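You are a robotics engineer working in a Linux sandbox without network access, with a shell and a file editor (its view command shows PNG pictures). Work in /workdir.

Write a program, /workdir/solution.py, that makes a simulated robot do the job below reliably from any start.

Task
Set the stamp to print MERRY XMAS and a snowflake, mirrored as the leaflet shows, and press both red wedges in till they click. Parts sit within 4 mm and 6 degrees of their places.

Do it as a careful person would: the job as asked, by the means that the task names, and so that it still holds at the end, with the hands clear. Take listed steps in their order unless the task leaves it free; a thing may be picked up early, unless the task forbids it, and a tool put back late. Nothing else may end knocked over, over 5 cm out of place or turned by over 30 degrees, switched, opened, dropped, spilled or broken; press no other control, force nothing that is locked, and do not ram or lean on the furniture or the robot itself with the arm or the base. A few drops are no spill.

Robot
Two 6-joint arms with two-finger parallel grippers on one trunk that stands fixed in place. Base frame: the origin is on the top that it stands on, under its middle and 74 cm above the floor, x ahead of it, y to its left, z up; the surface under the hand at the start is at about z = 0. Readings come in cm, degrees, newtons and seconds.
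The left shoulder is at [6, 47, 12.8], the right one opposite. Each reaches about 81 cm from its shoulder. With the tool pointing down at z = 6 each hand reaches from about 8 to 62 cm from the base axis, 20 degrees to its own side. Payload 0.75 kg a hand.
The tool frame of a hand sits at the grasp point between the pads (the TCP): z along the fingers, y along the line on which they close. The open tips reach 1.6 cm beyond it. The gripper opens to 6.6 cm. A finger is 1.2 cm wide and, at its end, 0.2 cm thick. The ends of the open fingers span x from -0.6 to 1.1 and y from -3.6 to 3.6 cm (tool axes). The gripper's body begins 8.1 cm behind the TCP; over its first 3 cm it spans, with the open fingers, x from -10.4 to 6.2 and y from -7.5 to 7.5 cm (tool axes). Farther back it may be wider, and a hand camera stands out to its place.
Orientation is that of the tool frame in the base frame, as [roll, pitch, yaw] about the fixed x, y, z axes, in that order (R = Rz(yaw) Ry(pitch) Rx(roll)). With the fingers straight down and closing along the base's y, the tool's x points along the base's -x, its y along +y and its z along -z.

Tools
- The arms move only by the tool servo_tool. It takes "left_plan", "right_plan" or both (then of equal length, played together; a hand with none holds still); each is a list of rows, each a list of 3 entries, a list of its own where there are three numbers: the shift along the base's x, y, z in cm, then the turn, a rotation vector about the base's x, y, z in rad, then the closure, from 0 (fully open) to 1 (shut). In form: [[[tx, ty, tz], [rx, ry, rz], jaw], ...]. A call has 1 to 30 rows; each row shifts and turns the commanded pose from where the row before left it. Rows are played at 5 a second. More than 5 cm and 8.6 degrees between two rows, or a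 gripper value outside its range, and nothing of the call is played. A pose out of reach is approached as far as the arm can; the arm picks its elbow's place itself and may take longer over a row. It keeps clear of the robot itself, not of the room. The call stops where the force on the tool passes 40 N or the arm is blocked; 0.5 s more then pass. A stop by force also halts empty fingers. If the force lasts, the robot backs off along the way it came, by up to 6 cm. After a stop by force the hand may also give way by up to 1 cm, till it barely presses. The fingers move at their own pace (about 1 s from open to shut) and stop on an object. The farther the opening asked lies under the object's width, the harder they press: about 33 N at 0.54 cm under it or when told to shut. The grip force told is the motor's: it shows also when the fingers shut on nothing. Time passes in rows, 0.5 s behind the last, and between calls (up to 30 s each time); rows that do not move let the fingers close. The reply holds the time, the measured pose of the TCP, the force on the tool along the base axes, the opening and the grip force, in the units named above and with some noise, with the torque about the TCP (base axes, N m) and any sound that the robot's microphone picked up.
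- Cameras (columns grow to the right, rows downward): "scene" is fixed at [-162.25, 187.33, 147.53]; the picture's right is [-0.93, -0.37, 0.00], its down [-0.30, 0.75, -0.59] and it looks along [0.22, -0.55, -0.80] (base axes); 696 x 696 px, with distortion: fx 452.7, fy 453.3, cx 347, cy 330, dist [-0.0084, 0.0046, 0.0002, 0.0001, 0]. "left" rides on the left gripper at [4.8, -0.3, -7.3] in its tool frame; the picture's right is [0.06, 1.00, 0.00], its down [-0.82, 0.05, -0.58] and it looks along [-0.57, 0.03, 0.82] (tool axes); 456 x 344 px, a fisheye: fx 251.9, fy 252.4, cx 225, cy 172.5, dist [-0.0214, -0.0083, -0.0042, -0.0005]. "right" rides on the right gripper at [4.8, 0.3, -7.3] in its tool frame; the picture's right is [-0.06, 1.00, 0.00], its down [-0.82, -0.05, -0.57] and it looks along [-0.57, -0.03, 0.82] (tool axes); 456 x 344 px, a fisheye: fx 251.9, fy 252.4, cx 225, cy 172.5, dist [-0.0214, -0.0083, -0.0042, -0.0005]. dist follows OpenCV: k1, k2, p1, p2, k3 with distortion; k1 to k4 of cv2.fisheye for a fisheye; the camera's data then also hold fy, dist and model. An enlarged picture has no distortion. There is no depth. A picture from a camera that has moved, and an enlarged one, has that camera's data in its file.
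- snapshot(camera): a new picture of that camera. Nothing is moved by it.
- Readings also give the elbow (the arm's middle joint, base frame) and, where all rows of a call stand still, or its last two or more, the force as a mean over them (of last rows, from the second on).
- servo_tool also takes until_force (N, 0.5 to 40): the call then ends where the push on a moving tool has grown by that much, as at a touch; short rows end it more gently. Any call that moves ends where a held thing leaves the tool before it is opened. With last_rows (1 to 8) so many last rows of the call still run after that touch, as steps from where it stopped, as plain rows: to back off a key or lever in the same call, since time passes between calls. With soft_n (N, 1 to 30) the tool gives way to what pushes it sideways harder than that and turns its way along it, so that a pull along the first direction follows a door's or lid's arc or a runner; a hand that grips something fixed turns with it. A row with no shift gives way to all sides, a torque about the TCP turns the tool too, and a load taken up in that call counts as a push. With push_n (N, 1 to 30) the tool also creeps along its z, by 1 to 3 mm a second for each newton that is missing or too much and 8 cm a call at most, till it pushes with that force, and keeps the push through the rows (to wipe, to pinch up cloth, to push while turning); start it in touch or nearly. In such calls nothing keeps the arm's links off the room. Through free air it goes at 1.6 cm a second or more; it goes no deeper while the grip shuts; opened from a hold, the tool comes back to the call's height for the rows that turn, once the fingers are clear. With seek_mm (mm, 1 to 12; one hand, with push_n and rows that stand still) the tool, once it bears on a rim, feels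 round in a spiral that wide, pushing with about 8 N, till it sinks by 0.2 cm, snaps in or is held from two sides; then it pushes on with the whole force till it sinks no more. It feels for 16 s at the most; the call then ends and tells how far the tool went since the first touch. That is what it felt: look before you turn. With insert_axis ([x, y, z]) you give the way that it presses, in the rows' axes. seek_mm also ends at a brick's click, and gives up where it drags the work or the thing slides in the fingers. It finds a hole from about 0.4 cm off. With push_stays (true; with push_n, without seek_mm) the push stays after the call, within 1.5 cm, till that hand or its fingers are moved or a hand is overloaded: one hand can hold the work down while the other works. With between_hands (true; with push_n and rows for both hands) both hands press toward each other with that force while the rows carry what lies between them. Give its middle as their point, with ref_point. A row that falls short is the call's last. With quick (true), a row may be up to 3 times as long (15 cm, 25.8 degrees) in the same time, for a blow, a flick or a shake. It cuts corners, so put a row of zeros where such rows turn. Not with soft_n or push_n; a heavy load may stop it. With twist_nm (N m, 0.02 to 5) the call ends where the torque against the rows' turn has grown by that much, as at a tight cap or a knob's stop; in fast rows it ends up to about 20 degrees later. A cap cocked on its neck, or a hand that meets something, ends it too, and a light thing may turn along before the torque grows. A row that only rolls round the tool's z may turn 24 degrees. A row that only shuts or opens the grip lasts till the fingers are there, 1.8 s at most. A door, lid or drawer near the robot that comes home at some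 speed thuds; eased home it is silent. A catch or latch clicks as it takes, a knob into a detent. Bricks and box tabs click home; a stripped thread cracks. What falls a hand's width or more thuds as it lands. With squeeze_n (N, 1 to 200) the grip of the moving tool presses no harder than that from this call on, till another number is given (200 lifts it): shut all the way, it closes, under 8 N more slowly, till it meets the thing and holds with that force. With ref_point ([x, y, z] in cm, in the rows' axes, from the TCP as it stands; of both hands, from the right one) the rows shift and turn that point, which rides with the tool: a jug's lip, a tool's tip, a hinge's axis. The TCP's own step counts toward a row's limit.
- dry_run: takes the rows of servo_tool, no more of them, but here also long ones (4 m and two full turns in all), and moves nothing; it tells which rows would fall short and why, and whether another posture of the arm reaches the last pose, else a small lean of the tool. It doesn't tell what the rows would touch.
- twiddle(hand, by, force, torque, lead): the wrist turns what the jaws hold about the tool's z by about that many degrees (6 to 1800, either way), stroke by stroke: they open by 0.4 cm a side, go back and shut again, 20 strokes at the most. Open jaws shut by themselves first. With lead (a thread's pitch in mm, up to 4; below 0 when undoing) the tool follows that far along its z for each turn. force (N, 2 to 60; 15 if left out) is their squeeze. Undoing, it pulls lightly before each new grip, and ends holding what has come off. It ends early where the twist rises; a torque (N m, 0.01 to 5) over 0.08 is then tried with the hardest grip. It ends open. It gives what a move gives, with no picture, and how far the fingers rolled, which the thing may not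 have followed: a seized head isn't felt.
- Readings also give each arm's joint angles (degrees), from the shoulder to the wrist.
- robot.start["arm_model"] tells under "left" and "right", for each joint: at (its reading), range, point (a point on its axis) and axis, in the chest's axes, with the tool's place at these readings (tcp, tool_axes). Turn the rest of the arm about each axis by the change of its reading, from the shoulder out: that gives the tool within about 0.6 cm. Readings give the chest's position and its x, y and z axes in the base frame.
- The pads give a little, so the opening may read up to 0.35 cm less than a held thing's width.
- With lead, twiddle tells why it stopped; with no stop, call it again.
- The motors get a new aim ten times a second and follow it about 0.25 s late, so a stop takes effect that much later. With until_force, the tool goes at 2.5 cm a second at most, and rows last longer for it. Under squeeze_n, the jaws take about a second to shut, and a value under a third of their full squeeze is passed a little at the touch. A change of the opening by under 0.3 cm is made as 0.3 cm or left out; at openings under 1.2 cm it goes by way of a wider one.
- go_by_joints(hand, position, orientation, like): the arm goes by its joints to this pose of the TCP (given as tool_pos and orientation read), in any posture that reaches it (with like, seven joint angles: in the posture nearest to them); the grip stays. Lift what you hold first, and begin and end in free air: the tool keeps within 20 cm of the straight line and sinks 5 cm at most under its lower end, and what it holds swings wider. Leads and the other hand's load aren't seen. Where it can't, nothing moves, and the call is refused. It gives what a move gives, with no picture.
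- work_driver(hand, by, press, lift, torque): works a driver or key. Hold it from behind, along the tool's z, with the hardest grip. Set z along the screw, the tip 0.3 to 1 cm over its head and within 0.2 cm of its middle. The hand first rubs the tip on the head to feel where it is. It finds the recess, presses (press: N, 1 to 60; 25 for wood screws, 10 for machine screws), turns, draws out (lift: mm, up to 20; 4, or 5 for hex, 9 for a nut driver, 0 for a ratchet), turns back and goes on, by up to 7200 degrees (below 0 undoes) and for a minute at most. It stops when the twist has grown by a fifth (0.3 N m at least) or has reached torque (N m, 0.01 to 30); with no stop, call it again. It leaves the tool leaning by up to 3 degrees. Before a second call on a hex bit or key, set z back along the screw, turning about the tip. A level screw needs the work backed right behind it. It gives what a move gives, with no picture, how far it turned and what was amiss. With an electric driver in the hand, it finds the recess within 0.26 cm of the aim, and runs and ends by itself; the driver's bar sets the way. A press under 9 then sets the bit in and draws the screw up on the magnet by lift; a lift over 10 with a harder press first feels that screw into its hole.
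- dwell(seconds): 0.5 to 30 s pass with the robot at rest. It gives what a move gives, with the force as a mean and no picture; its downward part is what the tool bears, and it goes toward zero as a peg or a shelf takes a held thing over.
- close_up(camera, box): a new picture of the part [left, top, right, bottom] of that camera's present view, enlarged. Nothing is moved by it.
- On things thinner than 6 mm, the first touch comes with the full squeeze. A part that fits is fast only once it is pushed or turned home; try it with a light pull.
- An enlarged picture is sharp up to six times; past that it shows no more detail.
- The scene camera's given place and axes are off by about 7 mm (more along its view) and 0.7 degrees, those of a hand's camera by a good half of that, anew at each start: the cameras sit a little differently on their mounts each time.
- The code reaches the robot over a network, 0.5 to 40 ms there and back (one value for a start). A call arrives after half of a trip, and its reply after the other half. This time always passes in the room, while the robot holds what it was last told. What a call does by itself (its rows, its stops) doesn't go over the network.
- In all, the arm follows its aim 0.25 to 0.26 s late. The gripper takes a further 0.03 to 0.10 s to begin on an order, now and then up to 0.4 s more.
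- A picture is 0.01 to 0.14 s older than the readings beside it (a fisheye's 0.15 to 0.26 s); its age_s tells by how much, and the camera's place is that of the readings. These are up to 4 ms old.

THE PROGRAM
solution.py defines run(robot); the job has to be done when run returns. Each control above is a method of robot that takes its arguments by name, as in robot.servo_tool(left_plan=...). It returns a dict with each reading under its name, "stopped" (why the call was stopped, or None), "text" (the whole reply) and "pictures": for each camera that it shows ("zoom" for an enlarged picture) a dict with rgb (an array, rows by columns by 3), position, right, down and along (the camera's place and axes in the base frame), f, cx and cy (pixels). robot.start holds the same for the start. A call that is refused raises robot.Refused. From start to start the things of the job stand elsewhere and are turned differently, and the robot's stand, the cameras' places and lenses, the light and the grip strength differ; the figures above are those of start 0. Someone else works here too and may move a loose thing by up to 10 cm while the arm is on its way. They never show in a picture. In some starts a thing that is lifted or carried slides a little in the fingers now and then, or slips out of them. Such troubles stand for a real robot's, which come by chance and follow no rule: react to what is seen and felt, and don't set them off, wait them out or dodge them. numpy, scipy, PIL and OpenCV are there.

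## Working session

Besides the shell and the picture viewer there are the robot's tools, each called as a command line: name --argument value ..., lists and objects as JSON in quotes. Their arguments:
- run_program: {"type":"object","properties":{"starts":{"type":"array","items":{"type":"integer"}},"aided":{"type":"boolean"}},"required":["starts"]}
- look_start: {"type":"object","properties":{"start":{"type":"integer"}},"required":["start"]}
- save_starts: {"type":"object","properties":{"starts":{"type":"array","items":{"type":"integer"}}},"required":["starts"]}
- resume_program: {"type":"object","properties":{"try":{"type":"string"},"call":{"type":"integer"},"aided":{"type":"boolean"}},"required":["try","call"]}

Start 0 reads:
time_s: 0.0
left_tool_pos: [39.41, 46.84, 20.16]
left_orientation: [179.9, -1.2, 180.0]
left_ft_force: [-0.2, 0.0, 0.1]
left_moment: [-0.01, -0.03, 0.02]
left_grip_width: 6.59
left_grasp_force: 0.2
left_joint angles: [0.3, -3.7, 0.0, 99.4, -0.1, 85.5, 0.2]
left_elbow: [10.0, 47.0, 43.11]
right_tool_pos: [30.99, -46.55, 33.53]
right_orientation: [-179.9, -1.0, 180.0]
right_ft_force: [0.4, -0.5, -0.8]
right_moment: [0.0, -0.02, 0.01]
right_grip_width: 6.59
right_grasp_force: 0.1
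right_joint angles: [1.1, -16.6, 0.0, 86.6, -0.1, 111.0, 1.0]
right_elbow: [3.2, -47.11, 43.3]
chest position: [0.01, 0.01, 12.8]
chest axes: [[1.0, 0.0004, 0.0], [-0.0004, 1.0, 0.0], [0.0, 0.0, 1.0]]
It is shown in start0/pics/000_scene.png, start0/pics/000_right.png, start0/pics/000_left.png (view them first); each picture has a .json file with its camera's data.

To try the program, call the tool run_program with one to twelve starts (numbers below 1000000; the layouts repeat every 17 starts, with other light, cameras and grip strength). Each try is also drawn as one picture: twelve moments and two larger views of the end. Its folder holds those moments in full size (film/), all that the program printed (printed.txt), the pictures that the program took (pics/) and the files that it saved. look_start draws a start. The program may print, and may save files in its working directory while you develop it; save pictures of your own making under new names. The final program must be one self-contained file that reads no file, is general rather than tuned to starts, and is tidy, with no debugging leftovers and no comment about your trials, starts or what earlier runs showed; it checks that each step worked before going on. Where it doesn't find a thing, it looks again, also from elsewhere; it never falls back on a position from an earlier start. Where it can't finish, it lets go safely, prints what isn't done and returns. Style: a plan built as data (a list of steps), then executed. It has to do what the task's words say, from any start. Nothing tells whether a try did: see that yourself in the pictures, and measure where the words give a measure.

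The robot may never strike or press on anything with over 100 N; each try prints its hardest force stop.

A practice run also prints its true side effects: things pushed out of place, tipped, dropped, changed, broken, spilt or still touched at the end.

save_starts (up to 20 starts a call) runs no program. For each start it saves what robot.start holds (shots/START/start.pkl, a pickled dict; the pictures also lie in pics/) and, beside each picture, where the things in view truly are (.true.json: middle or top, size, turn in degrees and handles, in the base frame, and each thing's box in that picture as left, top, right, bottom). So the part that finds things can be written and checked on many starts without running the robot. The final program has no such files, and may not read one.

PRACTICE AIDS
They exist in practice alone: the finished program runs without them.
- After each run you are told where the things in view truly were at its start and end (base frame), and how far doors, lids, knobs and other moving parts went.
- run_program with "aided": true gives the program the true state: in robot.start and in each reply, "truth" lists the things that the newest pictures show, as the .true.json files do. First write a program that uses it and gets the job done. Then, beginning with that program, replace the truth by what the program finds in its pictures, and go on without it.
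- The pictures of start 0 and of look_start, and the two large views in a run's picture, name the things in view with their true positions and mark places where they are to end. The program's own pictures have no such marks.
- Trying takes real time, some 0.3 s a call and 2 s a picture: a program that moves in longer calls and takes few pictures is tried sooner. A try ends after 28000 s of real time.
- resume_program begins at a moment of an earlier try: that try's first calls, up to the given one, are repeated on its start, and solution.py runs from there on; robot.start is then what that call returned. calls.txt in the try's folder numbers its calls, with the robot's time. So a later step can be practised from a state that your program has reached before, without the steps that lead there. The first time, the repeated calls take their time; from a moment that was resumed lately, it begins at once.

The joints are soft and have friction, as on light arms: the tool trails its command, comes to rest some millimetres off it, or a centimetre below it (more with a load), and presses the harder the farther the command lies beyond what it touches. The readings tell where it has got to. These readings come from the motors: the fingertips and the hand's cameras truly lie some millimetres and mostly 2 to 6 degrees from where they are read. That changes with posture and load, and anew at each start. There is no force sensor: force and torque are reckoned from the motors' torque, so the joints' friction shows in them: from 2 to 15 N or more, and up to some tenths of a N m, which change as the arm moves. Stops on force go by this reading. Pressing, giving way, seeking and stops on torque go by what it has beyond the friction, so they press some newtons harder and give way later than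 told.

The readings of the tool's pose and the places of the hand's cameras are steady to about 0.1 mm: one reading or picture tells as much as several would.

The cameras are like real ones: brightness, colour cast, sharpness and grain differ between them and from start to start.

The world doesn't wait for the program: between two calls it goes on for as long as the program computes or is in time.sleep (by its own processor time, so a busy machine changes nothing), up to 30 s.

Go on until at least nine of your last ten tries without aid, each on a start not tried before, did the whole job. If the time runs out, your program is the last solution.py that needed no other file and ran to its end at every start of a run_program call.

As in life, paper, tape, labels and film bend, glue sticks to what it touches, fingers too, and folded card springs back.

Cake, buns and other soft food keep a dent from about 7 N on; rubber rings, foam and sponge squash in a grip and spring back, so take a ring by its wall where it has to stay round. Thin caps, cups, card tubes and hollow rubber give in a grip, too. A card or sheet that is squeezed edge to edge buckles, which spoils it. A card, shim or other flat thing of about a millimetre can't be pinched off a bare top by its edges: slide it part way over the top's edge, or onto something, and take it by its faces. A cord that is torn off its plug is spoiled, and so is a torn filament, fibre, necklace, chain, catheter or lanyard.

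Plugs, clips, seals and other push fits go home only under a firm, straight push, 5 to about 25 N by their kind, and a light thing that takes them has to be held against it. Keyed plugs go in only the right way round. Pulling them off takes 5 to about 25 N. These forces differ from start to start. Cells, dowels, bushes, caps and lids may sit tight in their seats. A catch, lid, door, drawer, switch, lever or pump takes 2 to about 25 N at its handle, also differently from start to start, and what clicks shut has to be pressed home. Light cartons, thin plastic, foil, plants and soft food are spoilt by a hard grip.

```bash
cd /workdir; ls -laR . | head -50; cat start0/pics/*.json; nproc; python3 -c "import cv2, scipy, numpy; print(cv2.__version__, scipy.__version__, numpy.__version__)"; pip list 2>/dev/null
```

```text
.:
total 16
drwxr-xr-x  4 agent agent 4096 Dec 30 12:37 .
drwxr-xr-x 22 root  root  4096 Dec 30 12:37 ..
drwxr-xr-x  2 agent agent 4096 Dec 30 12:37 pics
drwxr-xr-x  3 agent agent 4096 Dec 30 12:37 start0

./pics:
total 8
drwxr-xr-x 2 agent agent 4096 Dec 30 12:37 .
drwxr-xr-x 4 agent agent 4096 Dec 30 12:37 ..

./start0:
total 12
drwxr-xr-x 3 agent agent 4096 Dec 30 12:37 .
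drwxr-xr-x 4 agent agent 4096 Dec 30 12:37 ..
drwxr-xr-x 2 agent agent 4096 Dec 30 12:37 pics

./start0/pics:
total 1160
drwxr-xr-x 2 agent agent   4096 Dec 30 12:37 .
drwxr-xr-x 3 agent agent   4096 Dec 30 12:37 ..
-rw-r--r-- 1 agent agent    273 Jan  1  1970 000_left.json
-rw-r--r-- 1 agent agent 208058 Jan  1  1970 000_left.png
-rw-r--r-- 1 agent agent    277 Jan  1  1970 000_right.json
-rw-r--r-- 1 agent agent 252802 Jan  1  1970 000_right.png
-rw-r--r-- 1 agent agent    275 Jan  1  1970 000_scene.json
-rw-r--r-- 1 agent agent 701044 Jan  1  1970 000_scene.png
{"position": [34.77, 46.57, 27.59], "right": [-0.0576, 0.9983, 0.0007], "down": [0.828, 0.0474, 0.5588], "along": [0.5578, 0.0327, -0.8293], "f": 251.9, "cx": 225.0, "cy": 172.5, "fy": 252.4, "dist": [-0.0214, -0.0083, -0.0042, -0.0005], "model": "fisheye", "age_s": 0.179}{"position": [26.29, -46.28, 40.96], "right": [0.0609, 0.9982, -0.0049], "down": [0.8263, -0.0476, 0.5612], "along": [0.5599, -0.0383, -0.8277], "f": 251.9, "cx": 225.0, "cy": 172.5, "fy": 252.4, "dist": [-0.0214, -0.0083, -0.0042, -0.0005], "model": "fisheye", "age_s": 0.197}{"position": [-162.25, 187.33, 147.53], "right": [-0.9278, -0.3731, 0.0], "down": [-0.3, 0.7459, -0.5947], "along": [0.2219, -0.5518, -0.8039], "f": 452.7, "cx": 347.0, "cy": 330.0, "fy": 453.3, "dist": [-0.0084, 0.0046, 0.0002, 0.0001, 0], "model": "radial", "age_s": 0.021}2
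4.12.0 1.16.1 2.3.5
```

View /workdir/start0/pics/000_scene.png

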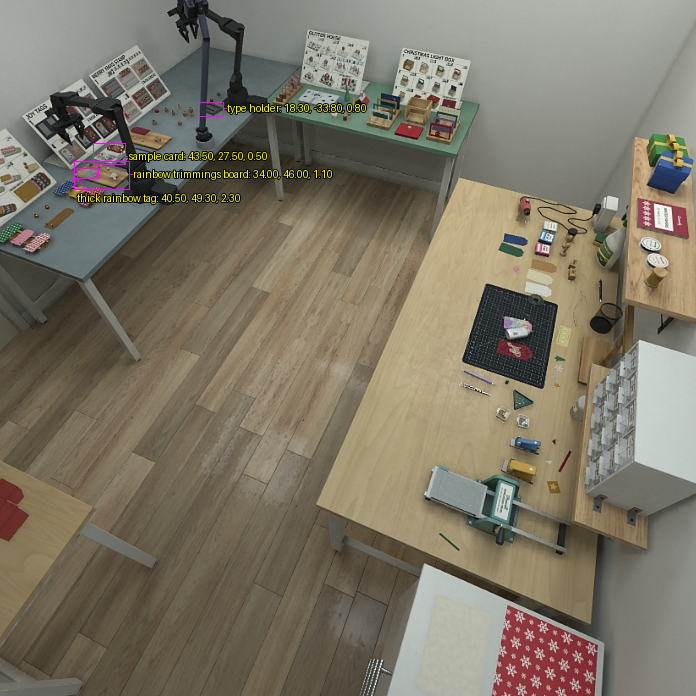

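View /workdir/start0/pics/000_right.png

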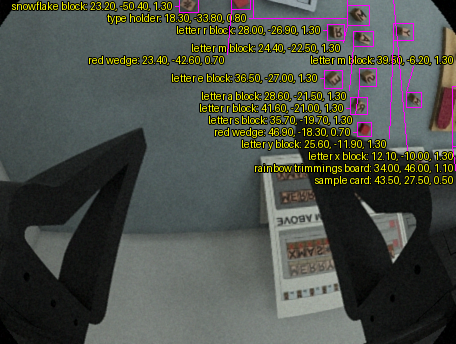

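View /workdir/start0/pics/000_left.png

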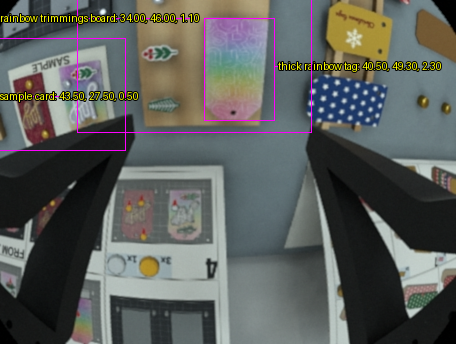

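save_starts --starts '[0,1,2,3,4,5,6,7,8,9,10,11,12,13,14,15,16]'

```text
shots/0: start.pkl, pics/000_scene.true.json, pics/000_right.true.json, pics/000_left.true.json
shots/1: start.pkl, pics/000_scene.true.json, pics/000_right.true.json, pics/000_left.true.json
shots/2: start.pkl, pics/000_scene.true.json, pics/000_right.true.json, pics/000_left.true.json
shots/3: start.pkl, pics/000_scene.true.json, pics/000_right.true.json, pics/000_left.true.json
shots/4: start.pkl, pics/000_scene.true.json, pics/000_right.true.json, pics/000_left.true.json
shots/5: start.pkl, pics/000_scene.true.json, pics/000_right.true.json, pics/000_left.true.json
shots/6: start.pkl, pics/000_scene.true.json, pics/000_right.true.json, pics/000_left.true.json
shots/7: start.pkl, pics/000_scene.true.json, pics/000_right.true.json, pics/000_left.true.json
shots/8: start.pkl, pics/000_scene.true.json, pics/000_right.true.json, pics/000_left.true.json
shots/9: start.pkl, pics/000_scene.true.json, pics/000_right.true.json, pics/000_left.true.json
shots/10: start.pkl, pics/000_scene.true.json, pics/000_right.true.json, pics/000_left.true.json
shots/11: start.pkl, pics/000_scene.true.json, pics/000_right.true.json, pics/000_left.true.json
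shots/12: start.pkl, pics/000_scene.true.json, pics/000_right.true.json, pics/000_left.true.json
shots/13: start.pkl, pics/000_scene.true.json, pics/000_right.true.json, pics/000_left.true.json
shots/14: start.pkl, pics/000_scene.true.json, pics/000_right.true.json, pics/000_left.true.json
shots/15: start.pkl, pics/000_scene.true.json, pics/000_right.true.json, pics/000_left.true.json
shots/16: start.pkl, pics/000_scene.true.json, pics/000_right.true.json, pics/000_left.true.json
```

look_start --start 1

```text
time_s: 0.0
left_tool_pos: [39.48, 47.12, 23.88]
left_orientation: [180.0, -1.2, 179.9]
left_ft_force: [-0.3, 0.0, 0.2]
left_moment: [-0.01, -0.02, -0.02]
left_grip_width: 6.59
left_grasp_force: 0.0
left_joint angles: [-0.2, -3.8, 0.0, 92.5, 0.0, 92.6, -0.4]
left_elbow: [9.91, 47.01, 43.09]
right_tool_pos: [27.15, -35.28, 24.72]
right_orientation: [-179.6, -0.9, -179.8]
right_ft_force: [0.9, 0.3, 0.7]
right_moment: [0.0, 0.0, -0.03]
right_grip_width: 6.59
right_grasp_force: 0.0
right_joint angles: [28.8, -21.4, 0.0, 108.0, 0.2, 94.5, 28.6]
right_elbow: [1.29, -49.6, 42.93]
chest position: [-0.01, -0.02, 12.8]
chest axes: [[1.0, 0.0004, 0.0], [-0.0004, 1.0, 0.0], [0.0, 0.0, 1.0]]
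pictures: runs/002_start1/pics/000_scene.png, runs/002_start1/pics/000_right.png, runs/002_start1/pics/000_left.png
```

```bash
cd /workdir; cat shots/0/pics/000_right.true.json; echo; cat shots/0/pics/000_scene.true.json; echo; python3 -c "
import pickle
d=pickle.load(open('shots/0/start.pkl','rb'))
for k,v in d.items():
    if k=='pictures':
        for c,p in v.items(): print(c,{a:(b.shape if hasattr(b,'shape') and b.ndim==3 else b) for a,b in p.items()})
    else: print(k,v)
"
```

```text
{"time_s": 0.0, "things": [{"name": "type holder", "centre": [18.3, -33.8, 0.8], "size": [11.8, 8.6, 1.6], "yaw": -12.0, "tilt": 0, "foot_top_z": [0.0, 1.6], "box": [253, -65, 347, 18]}, {"name": "letter m block", "centre": [39.5, -6.2, 1.3], "size": [1.6, 2.0, 2.5], "yaw": 153.0, "tilt": 0, "foot_top_z": [0.0, 2.5], "box": [406, 92, 421, 107]}, {"name": "letter e block", "centre": [36.5, -27.0, 1.3], "size": [1.6, 2.0, 2.5], "yaw": 42.0, "tilt": 0, "foot_top_z": [0.0, 2.5], "box": [324, 70, 342, 88]}, {"name": "letter r block", "centre": [41.6, -21.0, 1.3], "size": [1.6, 2.0, 2.5], "yaw": 64.0, "tilt": 0, "foot_top_z": [0.0, 2.5], "box": [350, 97, 367, 114]}, {"name": "letter r block", "centre": [28.0, -26.9, 1.3], "size": [1.6, 2.0, 2.5], "yaw": -83.0, "tilt": 0, "foot_top_z": [0.0, 2.5], "box": [327, 24, 344, 40]}, {"name": "letter y block", "centre": [25.6, -11.9, 1.3], "size": [1.6, 2.0, 2.5], "yaw": 2.0, "tilt": 0, "foot_top_z": [0.0, 2.5], "box": [393, 23, 413, 40]}, {"name": "letter x block", "centre": [12.1, -10.0, 1.3], "size": [1.6, 2.0, 2.5], "yaw": 98.0, "tilt": 0, "foot_top_z": [0.0, 2.5], "box": [392, -41, 422, -13]}, {"name": "letter m block", "centre": [24.4, -22.5, 1.3], "size": [1.6, 2.0, 2.5], "yaw": 136.0, "tilt": 0, "foot_top_z": [0.0, 2.5], "box": [347, 5, 369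, 25]}, {"name": "letter a block", "centre": [28.6, -21.5, 1.3], "size": [1.6, 2.0, 2.5], "yaw": -16.0, "tilt": 0, "foot_top_z": [0.0, 2.5], "box": [353, 31, 373, 46]}, {"name": "letter s block", "centre": [35.7, -19.7, 1.3], "size": [1.6, 2.0, 2.5], "yaw": 29.0, "tilt": 0, "foot_top_z": [0.0, 2.5], "box": [359, 68, 376, 86]}, {"name": "snowflake block", "centre": [23.2, -50.4, 1.3], "size": [1.6, 2.0, 2.5], "yaw": 142.0, "tilt": 0, "foot_top_z": [0.0, 2.5], "box": [179, -4, 198, 12]}, {"name": "red wedge", "centre": [23.4, -42.6, 0.7], "size": [1.4, 2.0, 2.0], "yaw": 118.0, "tilt": 90, "foot_top_z": [0.0, 1.4], "box": [231, -7, 250, 9]}, {"name": "red wedge", "centre": [46.9, -18.3, 0.7], "size": [1.4, 2.0, 2.0], "yaw": 160.0, "tilt": 90, "foot_top_z": [0.0, 1.4], "box": [357, 122, 371, 136]}, {"name": "thick rainbow tag", "centre": [40.5, 49.3, 2.3], "size": [5.8, 10.6, 0.2], "yaw": -90.0, "tilt": 0, "foot_top_z": [2.2, 2.4]}, {"name": "rainbow trimmings board", "centre": [34.0, 46.0, 1.1], "size": [13.0, 26.0, 2.2], "yaw": -90.0, "tilt": 0, "foot_top_z": [0.0, 2.2], "box": [484, 110, 494, 135]}, {"name": "sample card", "centre": [43.5, 27.5, 0.5], "size": [16.0, 12.4, 1.0], "yaw": -90.0, "tilt": 0, "foot_top_z": [0.0, 1.1], "box": [452, 86, 495, 146]}]}
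{"time_s": 0.0, "things": [{"name": "type holder", "centre": [18.3, -33.8, 0.8], "size": [11.8, 8.6, 1.6], "yaw": -12.0, "tilt": 0, "foot_top_z": [0.0, 1.6], "box": [199, 102, 223, 116]}, {"name": "letter m block", "centre": [39.5, -6.2, 1.3], "size": [1.6, 2.0, 2.5], "yaw": 153.0, "tilt": 0, "foot_top_z": [0.0, 2.5]}, {"name": "letter e block", "centre": [36.5, -27.0, 1.3], "size": [1.6, 2.0, 2.5], "yaw": 42.0, "tilt": 0, "foot_top_z": [0.0, 2.5]}, {"name": "letter r block", "centre": [41.6, -21.0, 1.3], "size": [1.6, 2.0, 2.5], "yaw": 64.0, "tilt": 0, "foot_top_z": [0.0, 2.5]}, {"name": "letter r block", "centre": [28.0, -26.9, 1.3], "size": [1.6, 2.0, 2.5], "yaw": -83.0, "tilt": 0, "foot_top_z": [0.0, 2.5]}, {"name": "letter y block", "centre": [25.6, -11.9, 1.3], "size": [1.6, 2.0, 2.5], "yaw": 2.0, "tilt": 0, "foot_top_z": [0.0, 2.5]}, {"name": "letter x block", "centre": [12.1, -10.0, 1.3], "size": [1.6, 2.0, 2.5], "yaw": 98.0, "tilt": 0, "foot_top_z": [0.0, 2.5]}, {"name": "letter m block", "centre": [24.4, -22.5, 1.3], "size": [1.6, 2.0, 2.5], "yaw": 136.0, "tilt": 0, "foot_top_z": [0.0, 2.5]}, {"name": "letter a block", "centre": [28.6, -21.5, 1.3], "size": [1.6, 2.0, 2.5], "yaw": -16.0, "tilt": 0, "foot_top_z": [0.0, 2.5]}, {"name": "letter s block", "centre": [35.7, -19.7, 1.3], "size": [1.6, 2.0, 2.5], "yaw": 29.0, "tilt": 0, "foot_top_z": [0.0, 2.5]}, {"name": "snowflake block", "centre": [23.2, -50.4, 1.3], "size": [1.6, 2.0, 2.5], "yaw": 142.0, "tilt": 0, "foot_top_z": [0.0, 2.5]}, {"name": "red wedge", "centre": [23.4, -42.6, 0.7], "size": [1.4, 2.0, 2.0], "yaw": 118.0, "tilt": 90, "foot_top_z": [0.0, 1.4]}, {"name": "red wedge", "centre": [46.9, -18.3, 0.7], "size": [1.4, 2.0, 2.0], "yaw": 160.0, "tilt": 90, "foot_top_z": [0.0, 1.4]}, {"name": "thick rainbow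 tag", "centre": [40.5, 49.3, 2.3], "size": [5.8, 10.6, 0.2], "yaw": -90.0, "tilt": 0, "foot_top_z": [2.2, 2.4], "box": [77, 168, 98, 178]}, {"name": "rainbow trimmings board", "centre": [34.0, 46.0, 1.1], "size": [13.0, 26.0, 2.2], "yaw": -90.0, "tilt": 0, "foot_top_z": [0.0, 2.2], "box": [74, 161, 129, 189]}, {"name": "sample card", "centre": [43.5, 27.5, 0.5], "size": [16.0, 12.4, 1.0], "yaw": -90.0, "tilt": 0, "foot_top_z": [0.0, 1.1], "box": [93, 143, 125, 164]}]}
stopped None
text time_s: 0.0
left_tool_pos: [39.41, 46.84, 20.16]
left_orientation: [179.9, -1.2, 180.0]
left_ft_force: [-0.2, 0.0, 0.1]
left_moment: [-0.01, -0.03, 0.02]
left_grip_width: 6.59
left_grasp_force: 0.2
left_joint angles: [0.3, -3.7, 0.0, 99.4, -0.1, 85.5, 0.2]
left_elbow: [10.0, 47.0, 43.11]
right_tool_pos: [30.99, -46.55, 33.53]
right_orientation: [-179.9, -1.0, 180.0]
right_ft_force: [0.4, -0.5, -0.8]
right_moment: [0.0, -0.02, 0.01]
right_grip_width: 6.59
right_grasp_force: 0.1
right_joint angles: [1.1, -16.6, 0.0, 86.6, -0.1, 111.0, 1.0]
right_elbow: [3.2, -47.11, 43.3]
chest position: [0.01, 0.01, 12.8]
chest axes: [[1.0, 0.0004, 0.0], [-0.0004, 1.0, 0.0], [0.0, 0.0, 1.0]]
time_s 0.0
left_tool_pos [39.41, 46.84, 20.16]
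left_orientation [179.9, -1.2, 180.0]
left_ft_force [-0.2, 0.0, 0.1]
left_moment [-0.01, -0.03, 0.02]
left_grip_width 6.59
left_grasp_force 0.2
left_joint angles [0.3, -3.7, 0.0, 99.4, -0.1, 85.5, 0.2]
left_elbow [10.0, 47.0, 43.11]
right_tool_pos [30.99, -46.55, 33.53]
right_orientation [-179.9, -1.0, 180.0]
right_ft_force [0.4, -0.5, -0.8]
right_moment [0.0, -0.02, 0.01]
right_grip_width 6.59
right_grasp_force 0.1
right_joint angles [1.1, -16.6, 0.0, 86.6, -0.1, 111.0, 1.0]
right_elbow [3.2, -47.11, 43.3]
chest position [0.01, 0.01, 12.8]
chest axes [[1.0, 0.0004, 0.0], [-0.0004, 1.0, 0.0], [0.0, 0.0, 1.0]]
scene {'position': array([-162.25,  187.33,  147.53]), 'right': array([-0.9278, -0.3731,  0.    ]), 'down': array([-0.3   ,  0.7459, -0.5947]), 'along': array([ 0.2219, -0.5518, -0.8039]), 'f': 452.7, 'cx': 347.0, 'cy': 330.0, 'fy': 453.3, 'dist': array([-0.0084,  0.0046,  0.0002,  0.0001,  0.    ]), 'model': 'radial', 'age_s': 0.021, 'rgb': (696, 696, 3)}
right {'position': array([ 26.29, -46.28,  40.96]), 'right': array([ 0.0609,  0.9982, -0.0049]), 'down': array([ 0.8263, -0.0476,  0.5612]), 'along': array([ 0.5599, -0.0383, -0.8277]), 'f': 251.9, 'cx': 225.0, 'cy': 172.5, 'fy': 252.4, 'dist': array([-0.0214, -0.0083, -0.0042, -0.0005]), 'model': 'fisheye', 'age_s': 0.197, 'rgb': (344, 456, 3)}
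left {'position': array([34.77, 46.57, 27.59]), 'right': array([-5.760e-02,  9.983e-01,  7.000e-04]), 'down': array([0.828 , 0.0474, 0.5588]), 'along': array([ 0.5578,  0.0327, -0.8293]), 'f': 251.9, 'cx': 225.0, 'cy': 172.5, 'fy': 252.4, 'dist': array([-0.0214, -0.0083, -0.0042, -0.0005]), 'model': 'fisheye', 'age_s': 0.179, 'rgb': (344, 456, 3)}
arm_model {'left': {'at': [0.32, -3.72, 0.0, 99.43, -0.07, 85.51, 0.24], 'range': [[-175.0, 175.0], [-104.0, 70.0], [0.0, 0.0], [2.0, 178.0], [-175.0, 175.0], [-105.0, 126.0], [-175.0, 175.0]], 'point': [[6.0, 47.0, -4.8], [6.0, 47.0, 0.0], [6.0, 47.0, 0.0], [10.0, 46.98, 30.33], [29.9, 46.86, 28.34], [39.85, 46.81, 27.34], [39.62, 46.82, 16.87]], 'axis': [[0.0, 0.0, -1.0], [0.0057, 1.0, 0.0], [0.0, 0.0, 0.0], [0.0057, 1.0, 0.0], [-0.995, 0.0056, 0.0995], [0.0058, 1.0, 0.0012], [0.0214, -0.0013, 0.9998]], 'slides': [False, False, False, False, False, False, False], 'tcp': [39.43, 46.83, 7.37], 'tool_axes': [[-0.9998, 0.0008, 0.0206], [0.0008, 1.0, 0.0013], [-0.0206, 0.0013, -0.9998]]}, 'right': {'at': [1.12, -16.55, 0.0, 86.6, -0.11, 111.02, 1.01], 'range': [[-175.0, 175.0], [-104.0, 70.0], [0.0, 0.0], [2.0, 178.0], [-175.0, 175.0], [-105.0, 126.0], [-175.0, 175.0]], 'point': [[6.0, -47.0, -4.8], [6.0, -47.0, 0.0], [6.0, -47.0, 0.0], [3.16, -47.06, 30.46], [21.96, -46.69, 37.28], [31.36, -46.5, 40.7], [31.16, -46.53, 30.22]], 'axis': [[0.0, 0.0, 1.0], [-0.0196, 0.9998, 0.0], [0.0, 0.0, 0.0], [-0.0196, 0.9998, 0.0], [0.9398, 0.0184, 0.3413], [-0.0189, 0.9998, -0.0018], [-0.0185, -0.0022, -0.9998]], 'slides': [False, False, False, False, False, False, False], 'tcp': [30.99, -46.55, 20.72], 'tool_axes': [[-0.9998, -0.0004, 0.0177], [-0.0005, 1.0, -0.0022], [-0.0177, -0.0022, -0.9998]]}}
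```

View /workdir/runs/002_start1/pics/000_right.png

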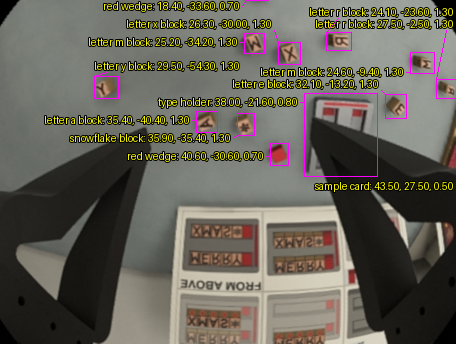

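View /workdir/runs/002_start1/pics/000_scene.png

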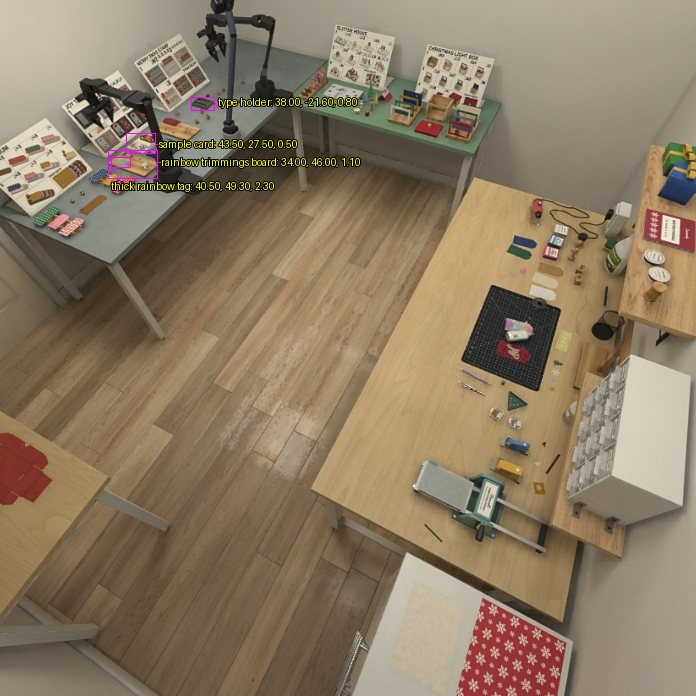

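```bash
cd /workdir; mkdir -p dev; cat > dev/layouts.py <<'E'
import json,glob,pickle,numpy as np,cv2
W=np.full((4*440,5*400,3),255,np.uint8)
for s in range(17):
    T={}
    for f in glob.glob(f'shots/{s}/pics/*.true.json'):
        for t in json.load(open(f))['things']:
            T[(t['name'],tuple(t['centre']))]=t
    d=pickle.load(open(f'shots/{s}/start.pkl','rb'))
    print(s,'R',d['right_tool_pos'],d['right_orientation'],'L',d['left_tool_pos'],len(T))
    im=np.full((440,400,3),240,np.uint8)
    P=lambda x,y:(int(20+(15-y)*4.4),int(400-x*6*4.4/6*1.3/1.3*1))
    P=lambda x,y:(int(20+(15-y)*4.6),int(380-x*4.6))
    for t in T.values():
        if 'rainbow' in t['name'] or 'sample' in t['name']: 
            print('     other',t['name'],t['centre']) if s<2 else None
            continue
        if 'holder' in t['name'] or 'wedge' in t['name']: print('   ',t['name'],t['centre'],t['yaw'],t['tilt'],t['foot_top_z'])
        elif t['tilt']!=0: print('   TILT',t)
        a=np.radians(t['yaw']);R=np.array([[np.cos(a),-np.sin(a)],[np.sin(a),np.cos(a)]])
        c=np.array(t['centre'][:2]);sx,sy=t['size'][:2]
        pts=np.array([P(*(c+R@np.array([i*sx/2,j*sy/2]))) for i,j in((1,1),(1,-1),(-1,-1),(-1,1))])
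        cv2.fillPoly(im,[pts],(0,0,255) if 'wedge' in t['name'] else (90,90,90) if 'holder' in t['name'] else (60,130,200))
        if 'holder' in t['name']: cv2.line(im,P(*c),P(*(c+R@[5,0])),(0,255,0),1)
    cv2.circle(im,P(6,-47),20,(0,0,0),1);cv2.circle(im,P(0,0),10,(0,0,0),1)
    cv2.circle(im,P(*d['right_tool_pos'][:2]),4,(255,0,0),1)
    cv2.putText(im,str(s),(5,20),0,.7,(0,0,0),2)
    W[s//5*440:s//5*440+438,s%5*400:s%5*400+398]=im[:438,:398]
cv2.imwrite('dev/layouts.png',W)
E
python3 dev/layouts.py
```

```text
0 R [30.99, -46.55, 33.53] [-179.9, -1.0, 180.0] L [39.41, 46.84, 20.16] 16
    type holder [18.3, -33.8, 0.8] -12.0 0 [0.0, 1.6]
    red wedge [23.4, -42.6, 0.7] 118.0 90 [0.0, 1.4]
    red wedge [46.9, -18.3, 0.7] 160.0 90 [0.0, 1.4]
     other thick rainbow tag [40.5, 49.3, 2.3]
     other rainbow trimmings board [34.0, 46.0, 1.1]
     other sample card [43.5, 27.5, 0.5]
1 R [27.15, -35.28, 24.72] [-179.6, -0.9, -179.8] L [39.48, 47.12, 23.88] 16
    type holder [38.0, -21.6, 0.8] 1.0 0 [0.0, 1.6]
    red wedge [40.6, -30.6, 0.7] 28.0 90 [0.0, 1.4]
    red wedge [18.4, -33.6, 0.7] 105.0 90 [0.0, 1.4]
     other thick rainbow tag [40.5, 49.3, 2.3]
     other rainbow trimmings board [34.0, 46.0, 1.1]
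     other sample card [43.5, 27.5, 0.5]
2 R [28.05, -21.67, 32.72] [-179.3, -0.7, 180.0] L [28.69, 1.12, 20.86] 16
    type holder [33.9, -16.8, 0.8] 164.0 0 [0.0, 1.6]
    red wedge [23.4, -32.0, 0.7] 14.0 90 [0.0, 1.4]
    red wedge [46.6, -15.9, 0.7] 82.0 90 [0.0, 1.4]
3 R [35.69, -37.39, 30.83] [-179.6, -1.0, -179.9] L [39.42, 46.89, 20.18] 16
    type holder [29.5, -21.5, 0.8] -94.0 0 [0.0, 1.6]
    red wedge [29.0, -1.4, 0.7] -62.0 90 [0.0, 1.4]
    red wedge [39.4, -10.1, 0.7] -131.0 90 [0.0, 1.4]
4 R [30.42, -41.83, 32.42] [-179.8, -0.9, -179.9] L [39.43, 46.98, 20.17] 16
    type holder [39.2, -19.7, 0.8] -74.0 0 [0.0, 1.6]
    red wedge [27.6, -25.0, 0.7] 144.0 90 [0.0, 1.4]
    red wedge [26.7, -32.6, 0.7] -179.0 90 [0.0, 1.4]
5 R [26.65, -35.98, 27.0] [-179.5, -0.7, 180.0] L [39.56, 47.12, 26.35] 16
    type holder [39.8, -23.3, 0.8] -77.0 0 [0.0, 1.6]
    red wedge [10.4, -31.9, 0.7] 48.0 90 [0.0, 1.4]
    red wedge [45.2, -43.6, 0.7] -81.0 90 [0.0, 1.4]
6 R [45.33, -38.04, 21.09] [-179.9, -1.1, -179.9] L [28.74, 0.07, 20.83] 16
    type holder [20.1, -9.2, 0.8] -112.0 0 [0.0, 1.6]
    red wedge [47.7, -24.5, 0.7] 140.0 90 [0.0, 1.4]
    red wedge [33.5, -1.0, 0.7] 134.0 90 [0.0, 1.4]
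7 R [30.38, -36.69, 29.95] [-179.6, -0.9, -179.8] L [39.63, 47.13, 29.35] 16
    type holder [27.1, -35.1, 0.8] 101.0 0 [0.0, 1.6]
    red wedge [17.0, -21.2, 0.7] -47.0 90 [0.0, 1.4]
    red wedge [41.7, -25.3, 0.7] -9.0 90 [0.0, 1.4]
8 R [31.18, -45.52, 25.31] [180.0, -0.9, -180.0] L [28.71, -0.02, 20.84] 16
    type holder [31.6, -17.9, 0.8] -120.0 0 [0.0, 1.6]
    red wedge [25.5, -3.1, 0.7] 98.0 90 [0.0, 1.4]
    red wedge [33.5, -39.4, 0.7] 40.0 90 [0.0, 1.4]
9 R [30.59, -44.15, 30.03] [-179.8, -0.7, -179.9] L [39.69, 46.94, 29.43] 16
    type holder [34.0, -23.7, 0.8] 179.0 0 [0.0, 1.6]
    red wedge [18.5, -47.6, 0.7] -152.0 90 [0.0, 1.4]
    red wedge [24.5, -37.5, 0.7] 11.0 90 [0.0, 1.4]
10 R [29.65, -33.31, 27.01] [-179.4, -0.9, -179.8] L [39.55, 47.11, 26.36] 16
    type holder [30.9, -24.3, 0.8] -85.0 0 [0.0, 1.6]
    red wedge [42.4, -31.4, 0.7] -110.0 90 [0.0, 1.4]
    red wedge [28.2, -13.6, 0.7] 144.0 90 [0.0, 1.4]
11 R [30.17, -32.94, 24.89] [-179.5, -0.9, -179.8] L [39.54, 47.17, 24.3] 16
    type holder [30.6, -16.5, 0.8] 84.0 0 [0.0, 1.6]
    red wedge [28.1, -45.7, 0.7] 114.0 90 [0.0, 1.4]
    red wedge [42.4, -20.6, 0.7] 35.0 90 [0.0, 1.4]
12 R [38.04, -43.03, 28.98] [-179.8, -1.0, -180.0] L [39.61, 46.82, 28.24] 16
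    type holder [32.2, -37.0, 0.8] -97.0 0 [0.0, 1.6]
    red wedge [30.9, -22.5, 0.7] 91.0 90 [0.0, 1.4]
    red wedge [32.6, -2.3, 0.7] -64.0 90 [0.0, 1.4]
13 R [35.53, -47.05, 25.34] [-179.9, -1.0, -180.0] L [28.83, -1.18, 20.45] 16
    type holder [32.5, -33.6, 0.8] 60.0 0 [0.0, 1.6]
    red wedge [43.8, -15.9, 0.7] -179.0 90 [0.0, 1.4]
    red wedge [21.0, -38.0, 0.7] -82.0 90 [0.0, 1.4]
14 R [26.63, -36.64, 27.22] [-179.6, -0.8, -179.9] L [28.7, -0.03, 20.87] 16
    type holder [28.6, -26.2, 0.8] 100.0 0 [0.0, 1.6]
    red wedge [41.7, -26.0, 0.7] 174.0 90 [0.0, 1.4]
    red wedge [21.2, -13.5, 0.7] 144.0 90 [0.0, 1.4]
15 R [33.6, -40.53, 25.1] [-179.7, -1.0, -180.0] L [39.57, 46.87, 24.49] 16
    type holder [12.8, -6.7, 0.8] 85.0 0 [0.0, 1.6]
    red wedge [46.6, -13.0, 0.7] -45.0 90 [0.0, 1.4]
    red wedge [27.1, -35.1, 0.7] -124.0 90 [0.0, 1.4]
16 R [27.44, -31.63, 33.83] [-179.4, -0.9, -179.9] L [39.47, 47.02, 20.22] 16
    type holder [10.3, -19.9, 0.8] 179.0 0 [0.0, 1.6]
    red wedge [28.5, -19.1, 0.7] -141.0 90 [0.0, 1.4]
    red wedge [39.1, -30.9, 0.7] -50.0 90 [0.0, 1.4]
```

View /workdir/dev/layouts.png

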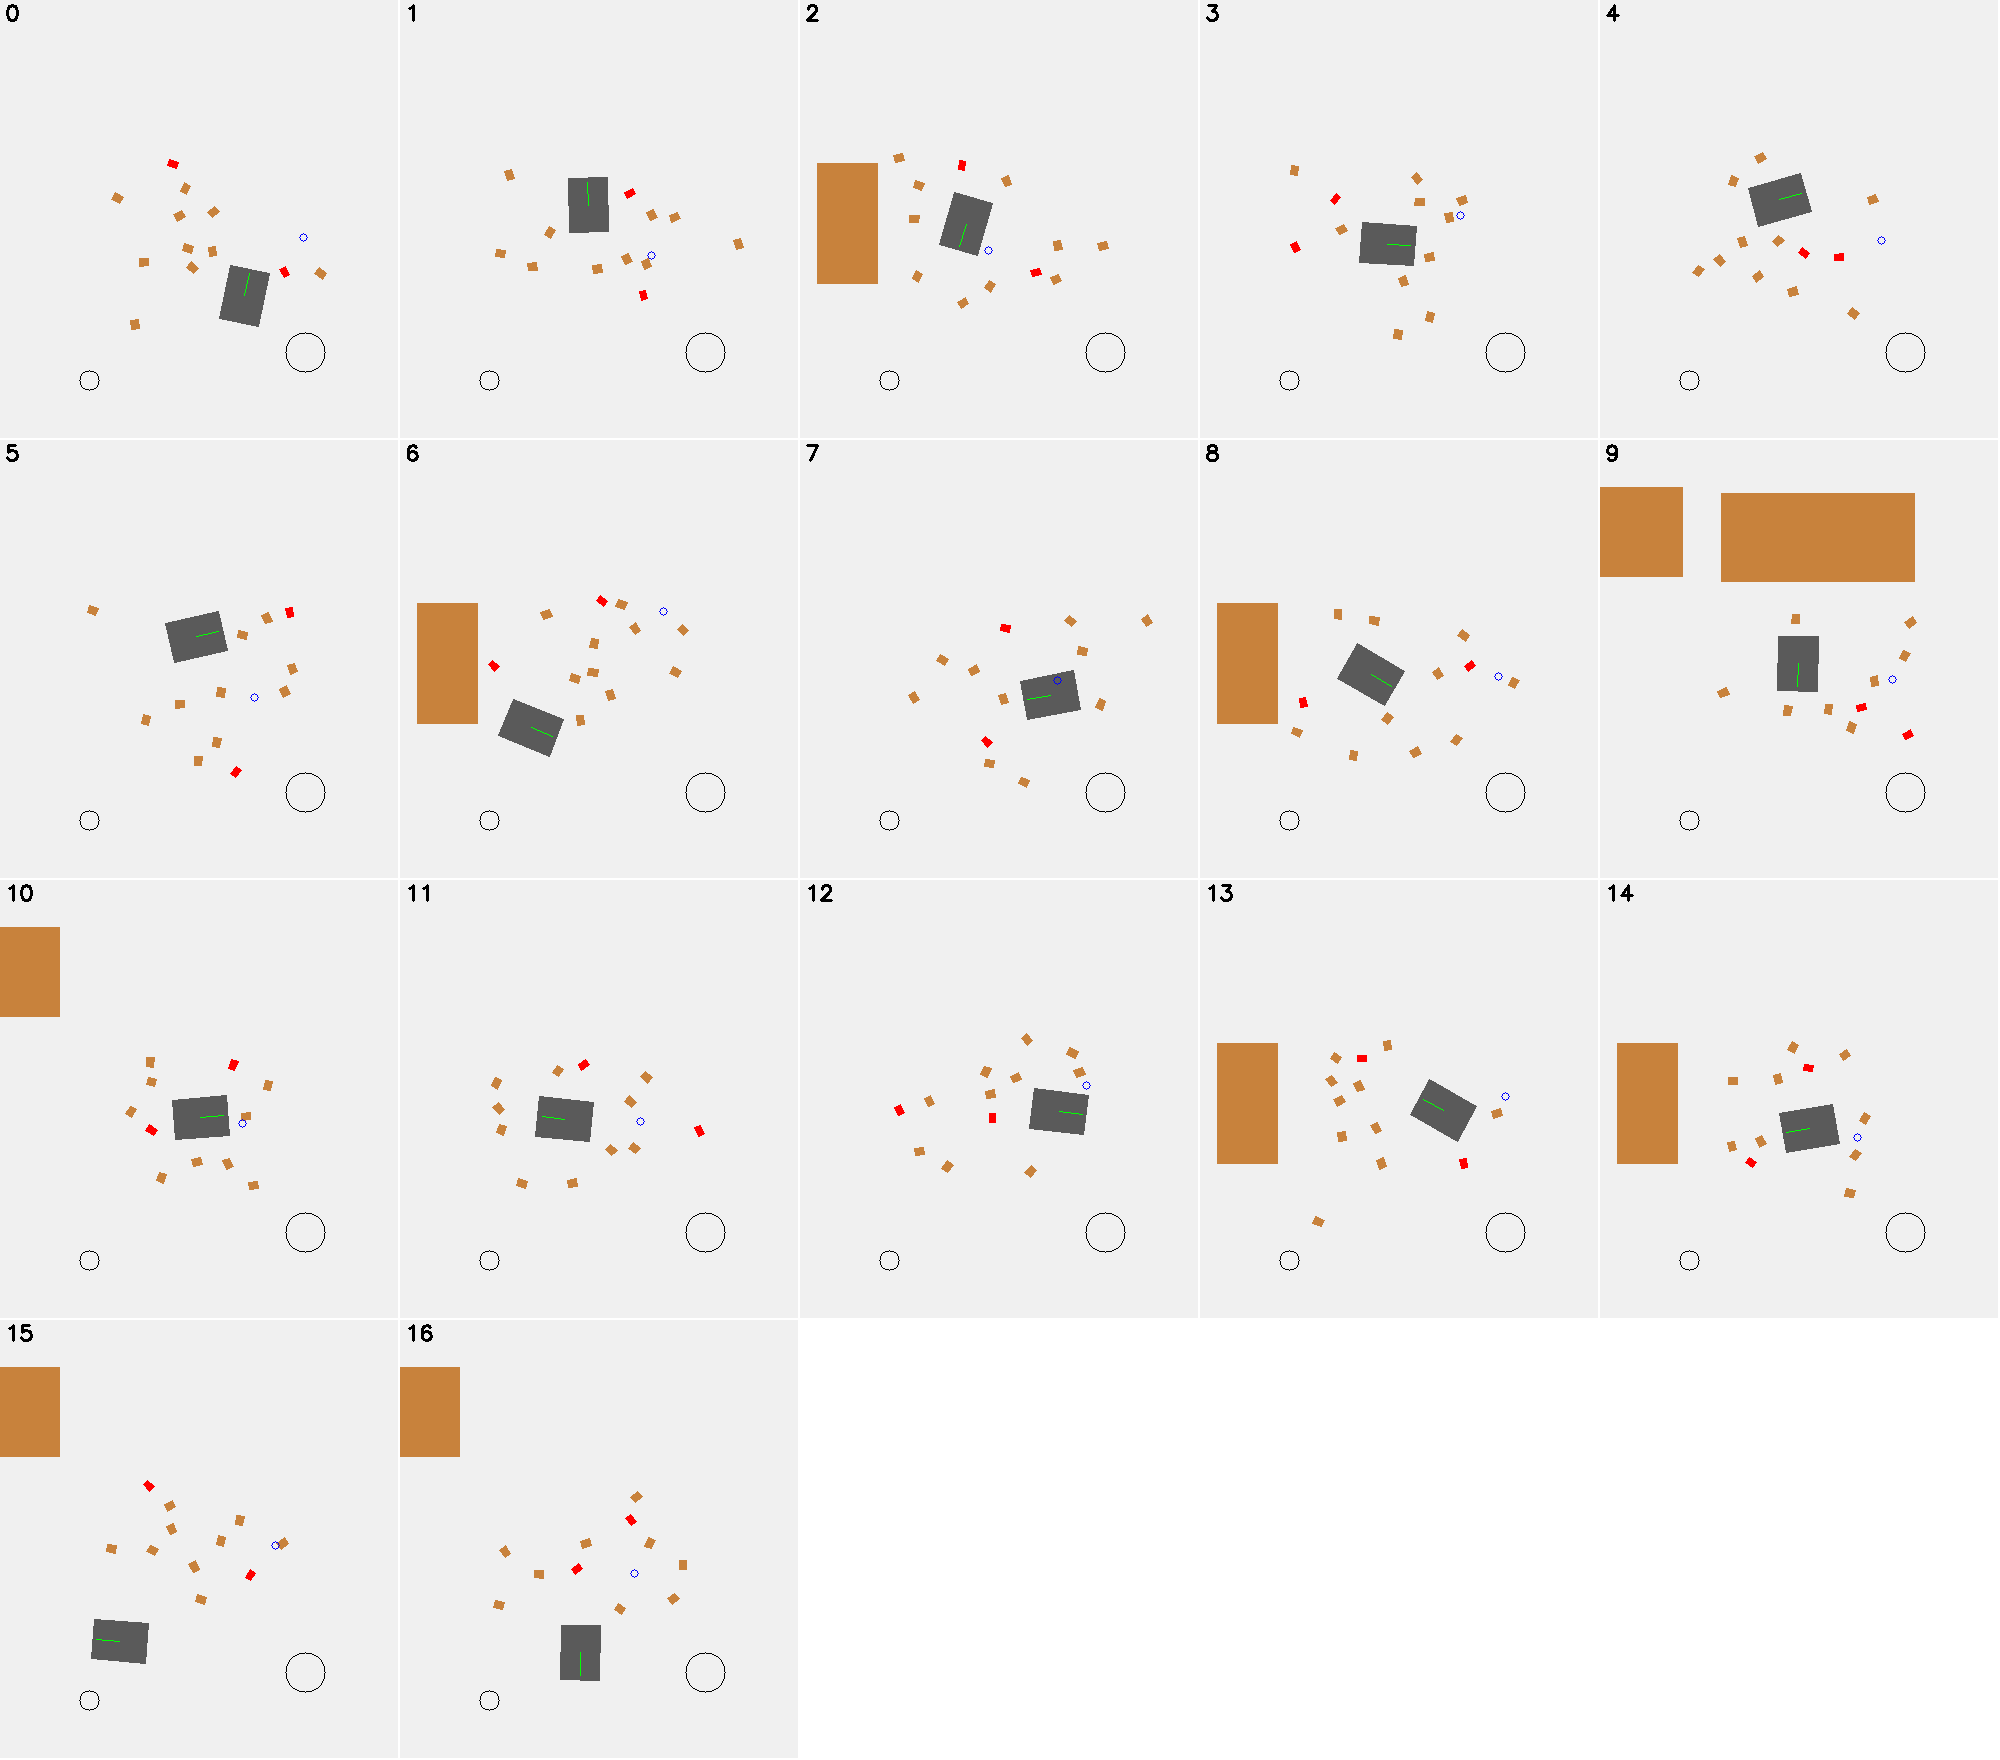

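```bash
cd /workdir; python3 - <<'E'
import json,glob
for s in range(17):
    T={}
    for f in glob.glob(f'shots/{s}/pics/*.true.json'):
        for t in json.load(open(f))['things']:
            T[(t['name'],tuple(t['centre']))]=t
    print(s,[(t['name'],t['centre'],t['size'],t['yaw']) for t in T.values() if not any(k in t['name'] for k in ('block','wedge','holder'))], [t['name'] for t in T.values() if 'block' in t['name']].__len__())
E
cat > solution.py <<'E'
import numpy as np, pickle
from scipy.spatial.transform import Rotation as Rot
def pose(r):
    return np.array(r['right_tool_pos'],float), Rot.from_euler('xyz',r['right_orientation'],degrees=True)
def run(robot):
    r=robot.start
    st={'r':r}
    def go(p,R,jaw=0):
        p0,R0=pose(st['r'])
        d=np.array(p)-p0; w=(R*R0.inv()).as_rotvec()
        n=int(max(np.linalg.norm(d)/3,np.linalg.norm(w)/0.12))+1
        st['r']=robot.servo_tool(right_plan=[[list(d/n),list(w/n),jaw]]*n)
        print(st['r']['text']); print(st['r'].keys(), st['r']['pictures'].keys())
    robot.close_up(camera='right',box=[165,195,365,344])
    robot.close_up(camera='right',box=[175,200,345,295])
    robot.close_up(camera='right',box=[190,90,310,180])
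    down=Rot.from_euler('xyz',[180,0,180],degrees=True)
    go([27,-25,28],Rot.from_euler('y',-25,degrees=True)*down)
    s=robot.snapshot(camera='right'); print(s['text'])
    z=robot.close_up(camera='right',box=[120,60,340,230]); print(z['text'], {k:v for k,v in z['pictures']['zoom'].items() if k!='rgb'}, z['pictures']['zoom']['rgb'].shape)
    go([36,-21.6,14],Rot.from_euler('y',20,degrees=True)*down)
    robot.snapshot(camera='right')
    robot.close_up(camera='right',box=[140,0,320,150])
E
```

```text
0 [('thick rainbow tag', [40.5, 49.3, 2.3], [5.8, 10.6, 0.2], -90.0), ('rainbow trimmings board', [34.0, 46.0, 1.1], [13.0, 26.0, 2.2], -90.0), ('sample card', [43.5, 27.5, 0.5], [16.0, 12.4, 1.0], -90.0)] 10
1 [('thick rainbow tag', [40.5, 49.3, 2.3], [5.8, 10.6, 0.2], -90.0), ('rainbow trimmings board', [34.0, 46.0, 1.1], [13.0, 26.0, 2.2], -90.0), ('sample card', [43.5, 27.5, 0.5], [16.0, 12.4, 1.0], -90.0)] 10
2 [('gold joy topper', [25.5, 9.0, 2.5], [4.9, 5.1, 0.5], -90.0), ('burgundy trimmings board', [34.0, 9.0, 1.1], [13.0, 26.0, 2.2], -90.0), ('gold jewel', [33.0, 13.0, 2.5], [1.2, 1.2, 0.6], -90.0)] 10
3 [('thick rainbow tag', [40.5, 49.3, 2.3], [5.8, 10.6, 0.2], -90.0), ('rainbow trimmings board', [34.0, 46.0, 1.1], [13.0, 26.0, 2.2], -90.0), ('sample card', [43.5, 27.5, 0.5], [16.0, 12.4, 1.0], -90.0)] 10
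4 [('thick rainbow tag', [40.5, 49.3, 2.3], [5.8, 10.6, 0.2], -90.0), ('rainbow trimmings board', [34.0, 46.0, 1.1], [13.0, 26.0, 2.2], -90.0), ('sample card', [43.5, 27.5, 0.5], [16.0, 12.4, 1.0], -90.0)] 10
5 [('thick rainbow tag', [40.5, 49.3, 2.3], [5.8, 10.6, 0.2], -90.0), ('rainbow trimmings board', [34.0, 46.0, 1.1], [13.0, 26.0, 2.2], -90.0), ('sample card', [43.5, 27.5, 0.5], [16.0, 12.4, 1.0], -90.0)] 10
6 [('gold joy topper', [25.5, 9.0, 2.5], [4.9, 5.1, 0.5], -90.0), ('thick burgundy tag', [40.5, 5.7, 2.3], [5.8, 10.6, 0.2], -90.0), ('burgundy trimmings board', [34.0, 9.0, 1.1], [13.0, 26.0, 2.2], -90.0)] 10
7 [('thick rainbow tag', [40.5, 49.3, 2.3], [5.8, 10.6, 0.2], -90.0), ('rainbow trimmings board', [34.0, 46.0, 1.1], [13.0, 26.0, 2.2], -90.0), ('sample card', [43.5, 27.5, 0.5], [16.0, 12.4, 1.0], -90.0)] 10
8 [('gold joy topper', [25.5, 9.0, 2.5], [4.9, 5.1, 0.5], -90.0), ('thick burgundy tag', [40.5, 5.7, 2.3], [5.8, 10.6, 0.2], -90.0), ('burgundy trimmings board', [34.0, 9.0, 1.1], [13.0, 26.0, 2.2], -90.0)] 10
9 [('thick rainbow tag', [40.5, 44.3, 2.3], [5.8, 10.6, 0.2], -90.0), ('rainbow trimmings board', [34.0, 41.0, 1.1], [13.0, 26.0, 2.2], -90.0), ('sample card', [43.5, 22.5, 0.5], [16.0, 12.4, 1.0], -90.0), ('joy tag leaflet', [62.6, 22.5, 13.3], [42.0, 19.3, 26.5], -90.0), ('stamp leaflet', [61.4, -28.0, 13.3], [42.0, 19.3, 26.5], -90.0)] 8
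10 [('thick rainbow tag', [40.5, 49.3, 2.3], [5.8, 10.6, 0.2], -90.0), ('rainbow trimmings board', [34.0, 46.0, 1.1], [13.0, 26.0, 2.2], -90.0), ('sample card', [43.5, 27.5, 0.5], [16.0, 12.4, 1.0], -90.0), ('joy tag leaflet', [62.6, 27.5, 13.3], [42.0, 19.3, 26.5], -90.0)] 9
11 [('thick rainbow tag', [40.5, 49.3, 2.3], [5.8, 10.6, 0.2], -90.0), ('rainbow trimmings board', [34.0, 46.0, 1.1], [13.0, 26.0, 2.2], -90.0), ('sample card', [43.5, 27.5, 0.5], [16.0, 12.4, 1.0], -90.0)] 10
12 [('thick rainbow tag', [40.5, 49.3, 2.3], [5.8, 10.6, 0.2], -90.0), ('rainbow trimmings board', [34.0, 46.0, 1.1], [13.0, 26.0, 2.2], -90.0), ('sample card', [43.5, 27.5, 0.5], [16.0, 12.4, 1.0], -90.0)] 10
13 [('gold joy topper', [25.5, 9.0, 2.5], [4.9, 5.1, 0.5], -90.0), ('thick burgundy tag', [40.5, 5.7, 2.3], [5.8, 10.6, 0.2], -90.0), ('burgundy trimmings board', [34.0, 9.0, 1.1], [13.0, 26.0, 2.2], -90.0)] 10
14 [('gold joy topper', [25.5, 9.0, 2.5], [4.9, 5.1, 0.5], -90.0), ('thick burgundy tag', [40.5, 5.7, 2.3], [5.8, 10.6, 0.2], -90.0), ('burgundy trimmings board', [34.0, 9.0, 1.1], [13.0, 26.0, 2.2], -90.0), ('gold jewel', [33.0, 13.0, 2.5], [1.2, 1.2, 0.6], -90.0)] 9
15 [('thick rainbow tag', [40.5, 49.3, 2.3], [5.8, 10.6, 0.2], -90.0), ('rainbow trimmings board', [34.0, 46.0, 1.1], [13.0, 26.0, 2.2], -90.0), ('sample card', [43.5, 27.5, 0.5], [16.0, 12.4, 1.0], -90.0), ('joy tag leaflet', [62.6, 27.5, 13.3], [42.0, 19.3, 26.5], -90.0)] 9
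16 [('thick rainbow tag', [40.5, 49.3, 2.3], [5.8, 10.6, 0.2], -90.0), ('rainbow trimmings board', [34.0, 46.0, 1.1], [13.0, 26.0, 2.2], -90.0), ('sample card', [43.5, 27.5, 0.5], [16.0, 12.4, 1.0], -90.0), ('joy tag leaflet', [62.6, 27.5, 13.3], [42.0, 19.3, 26.5], -90.0)] 9
```

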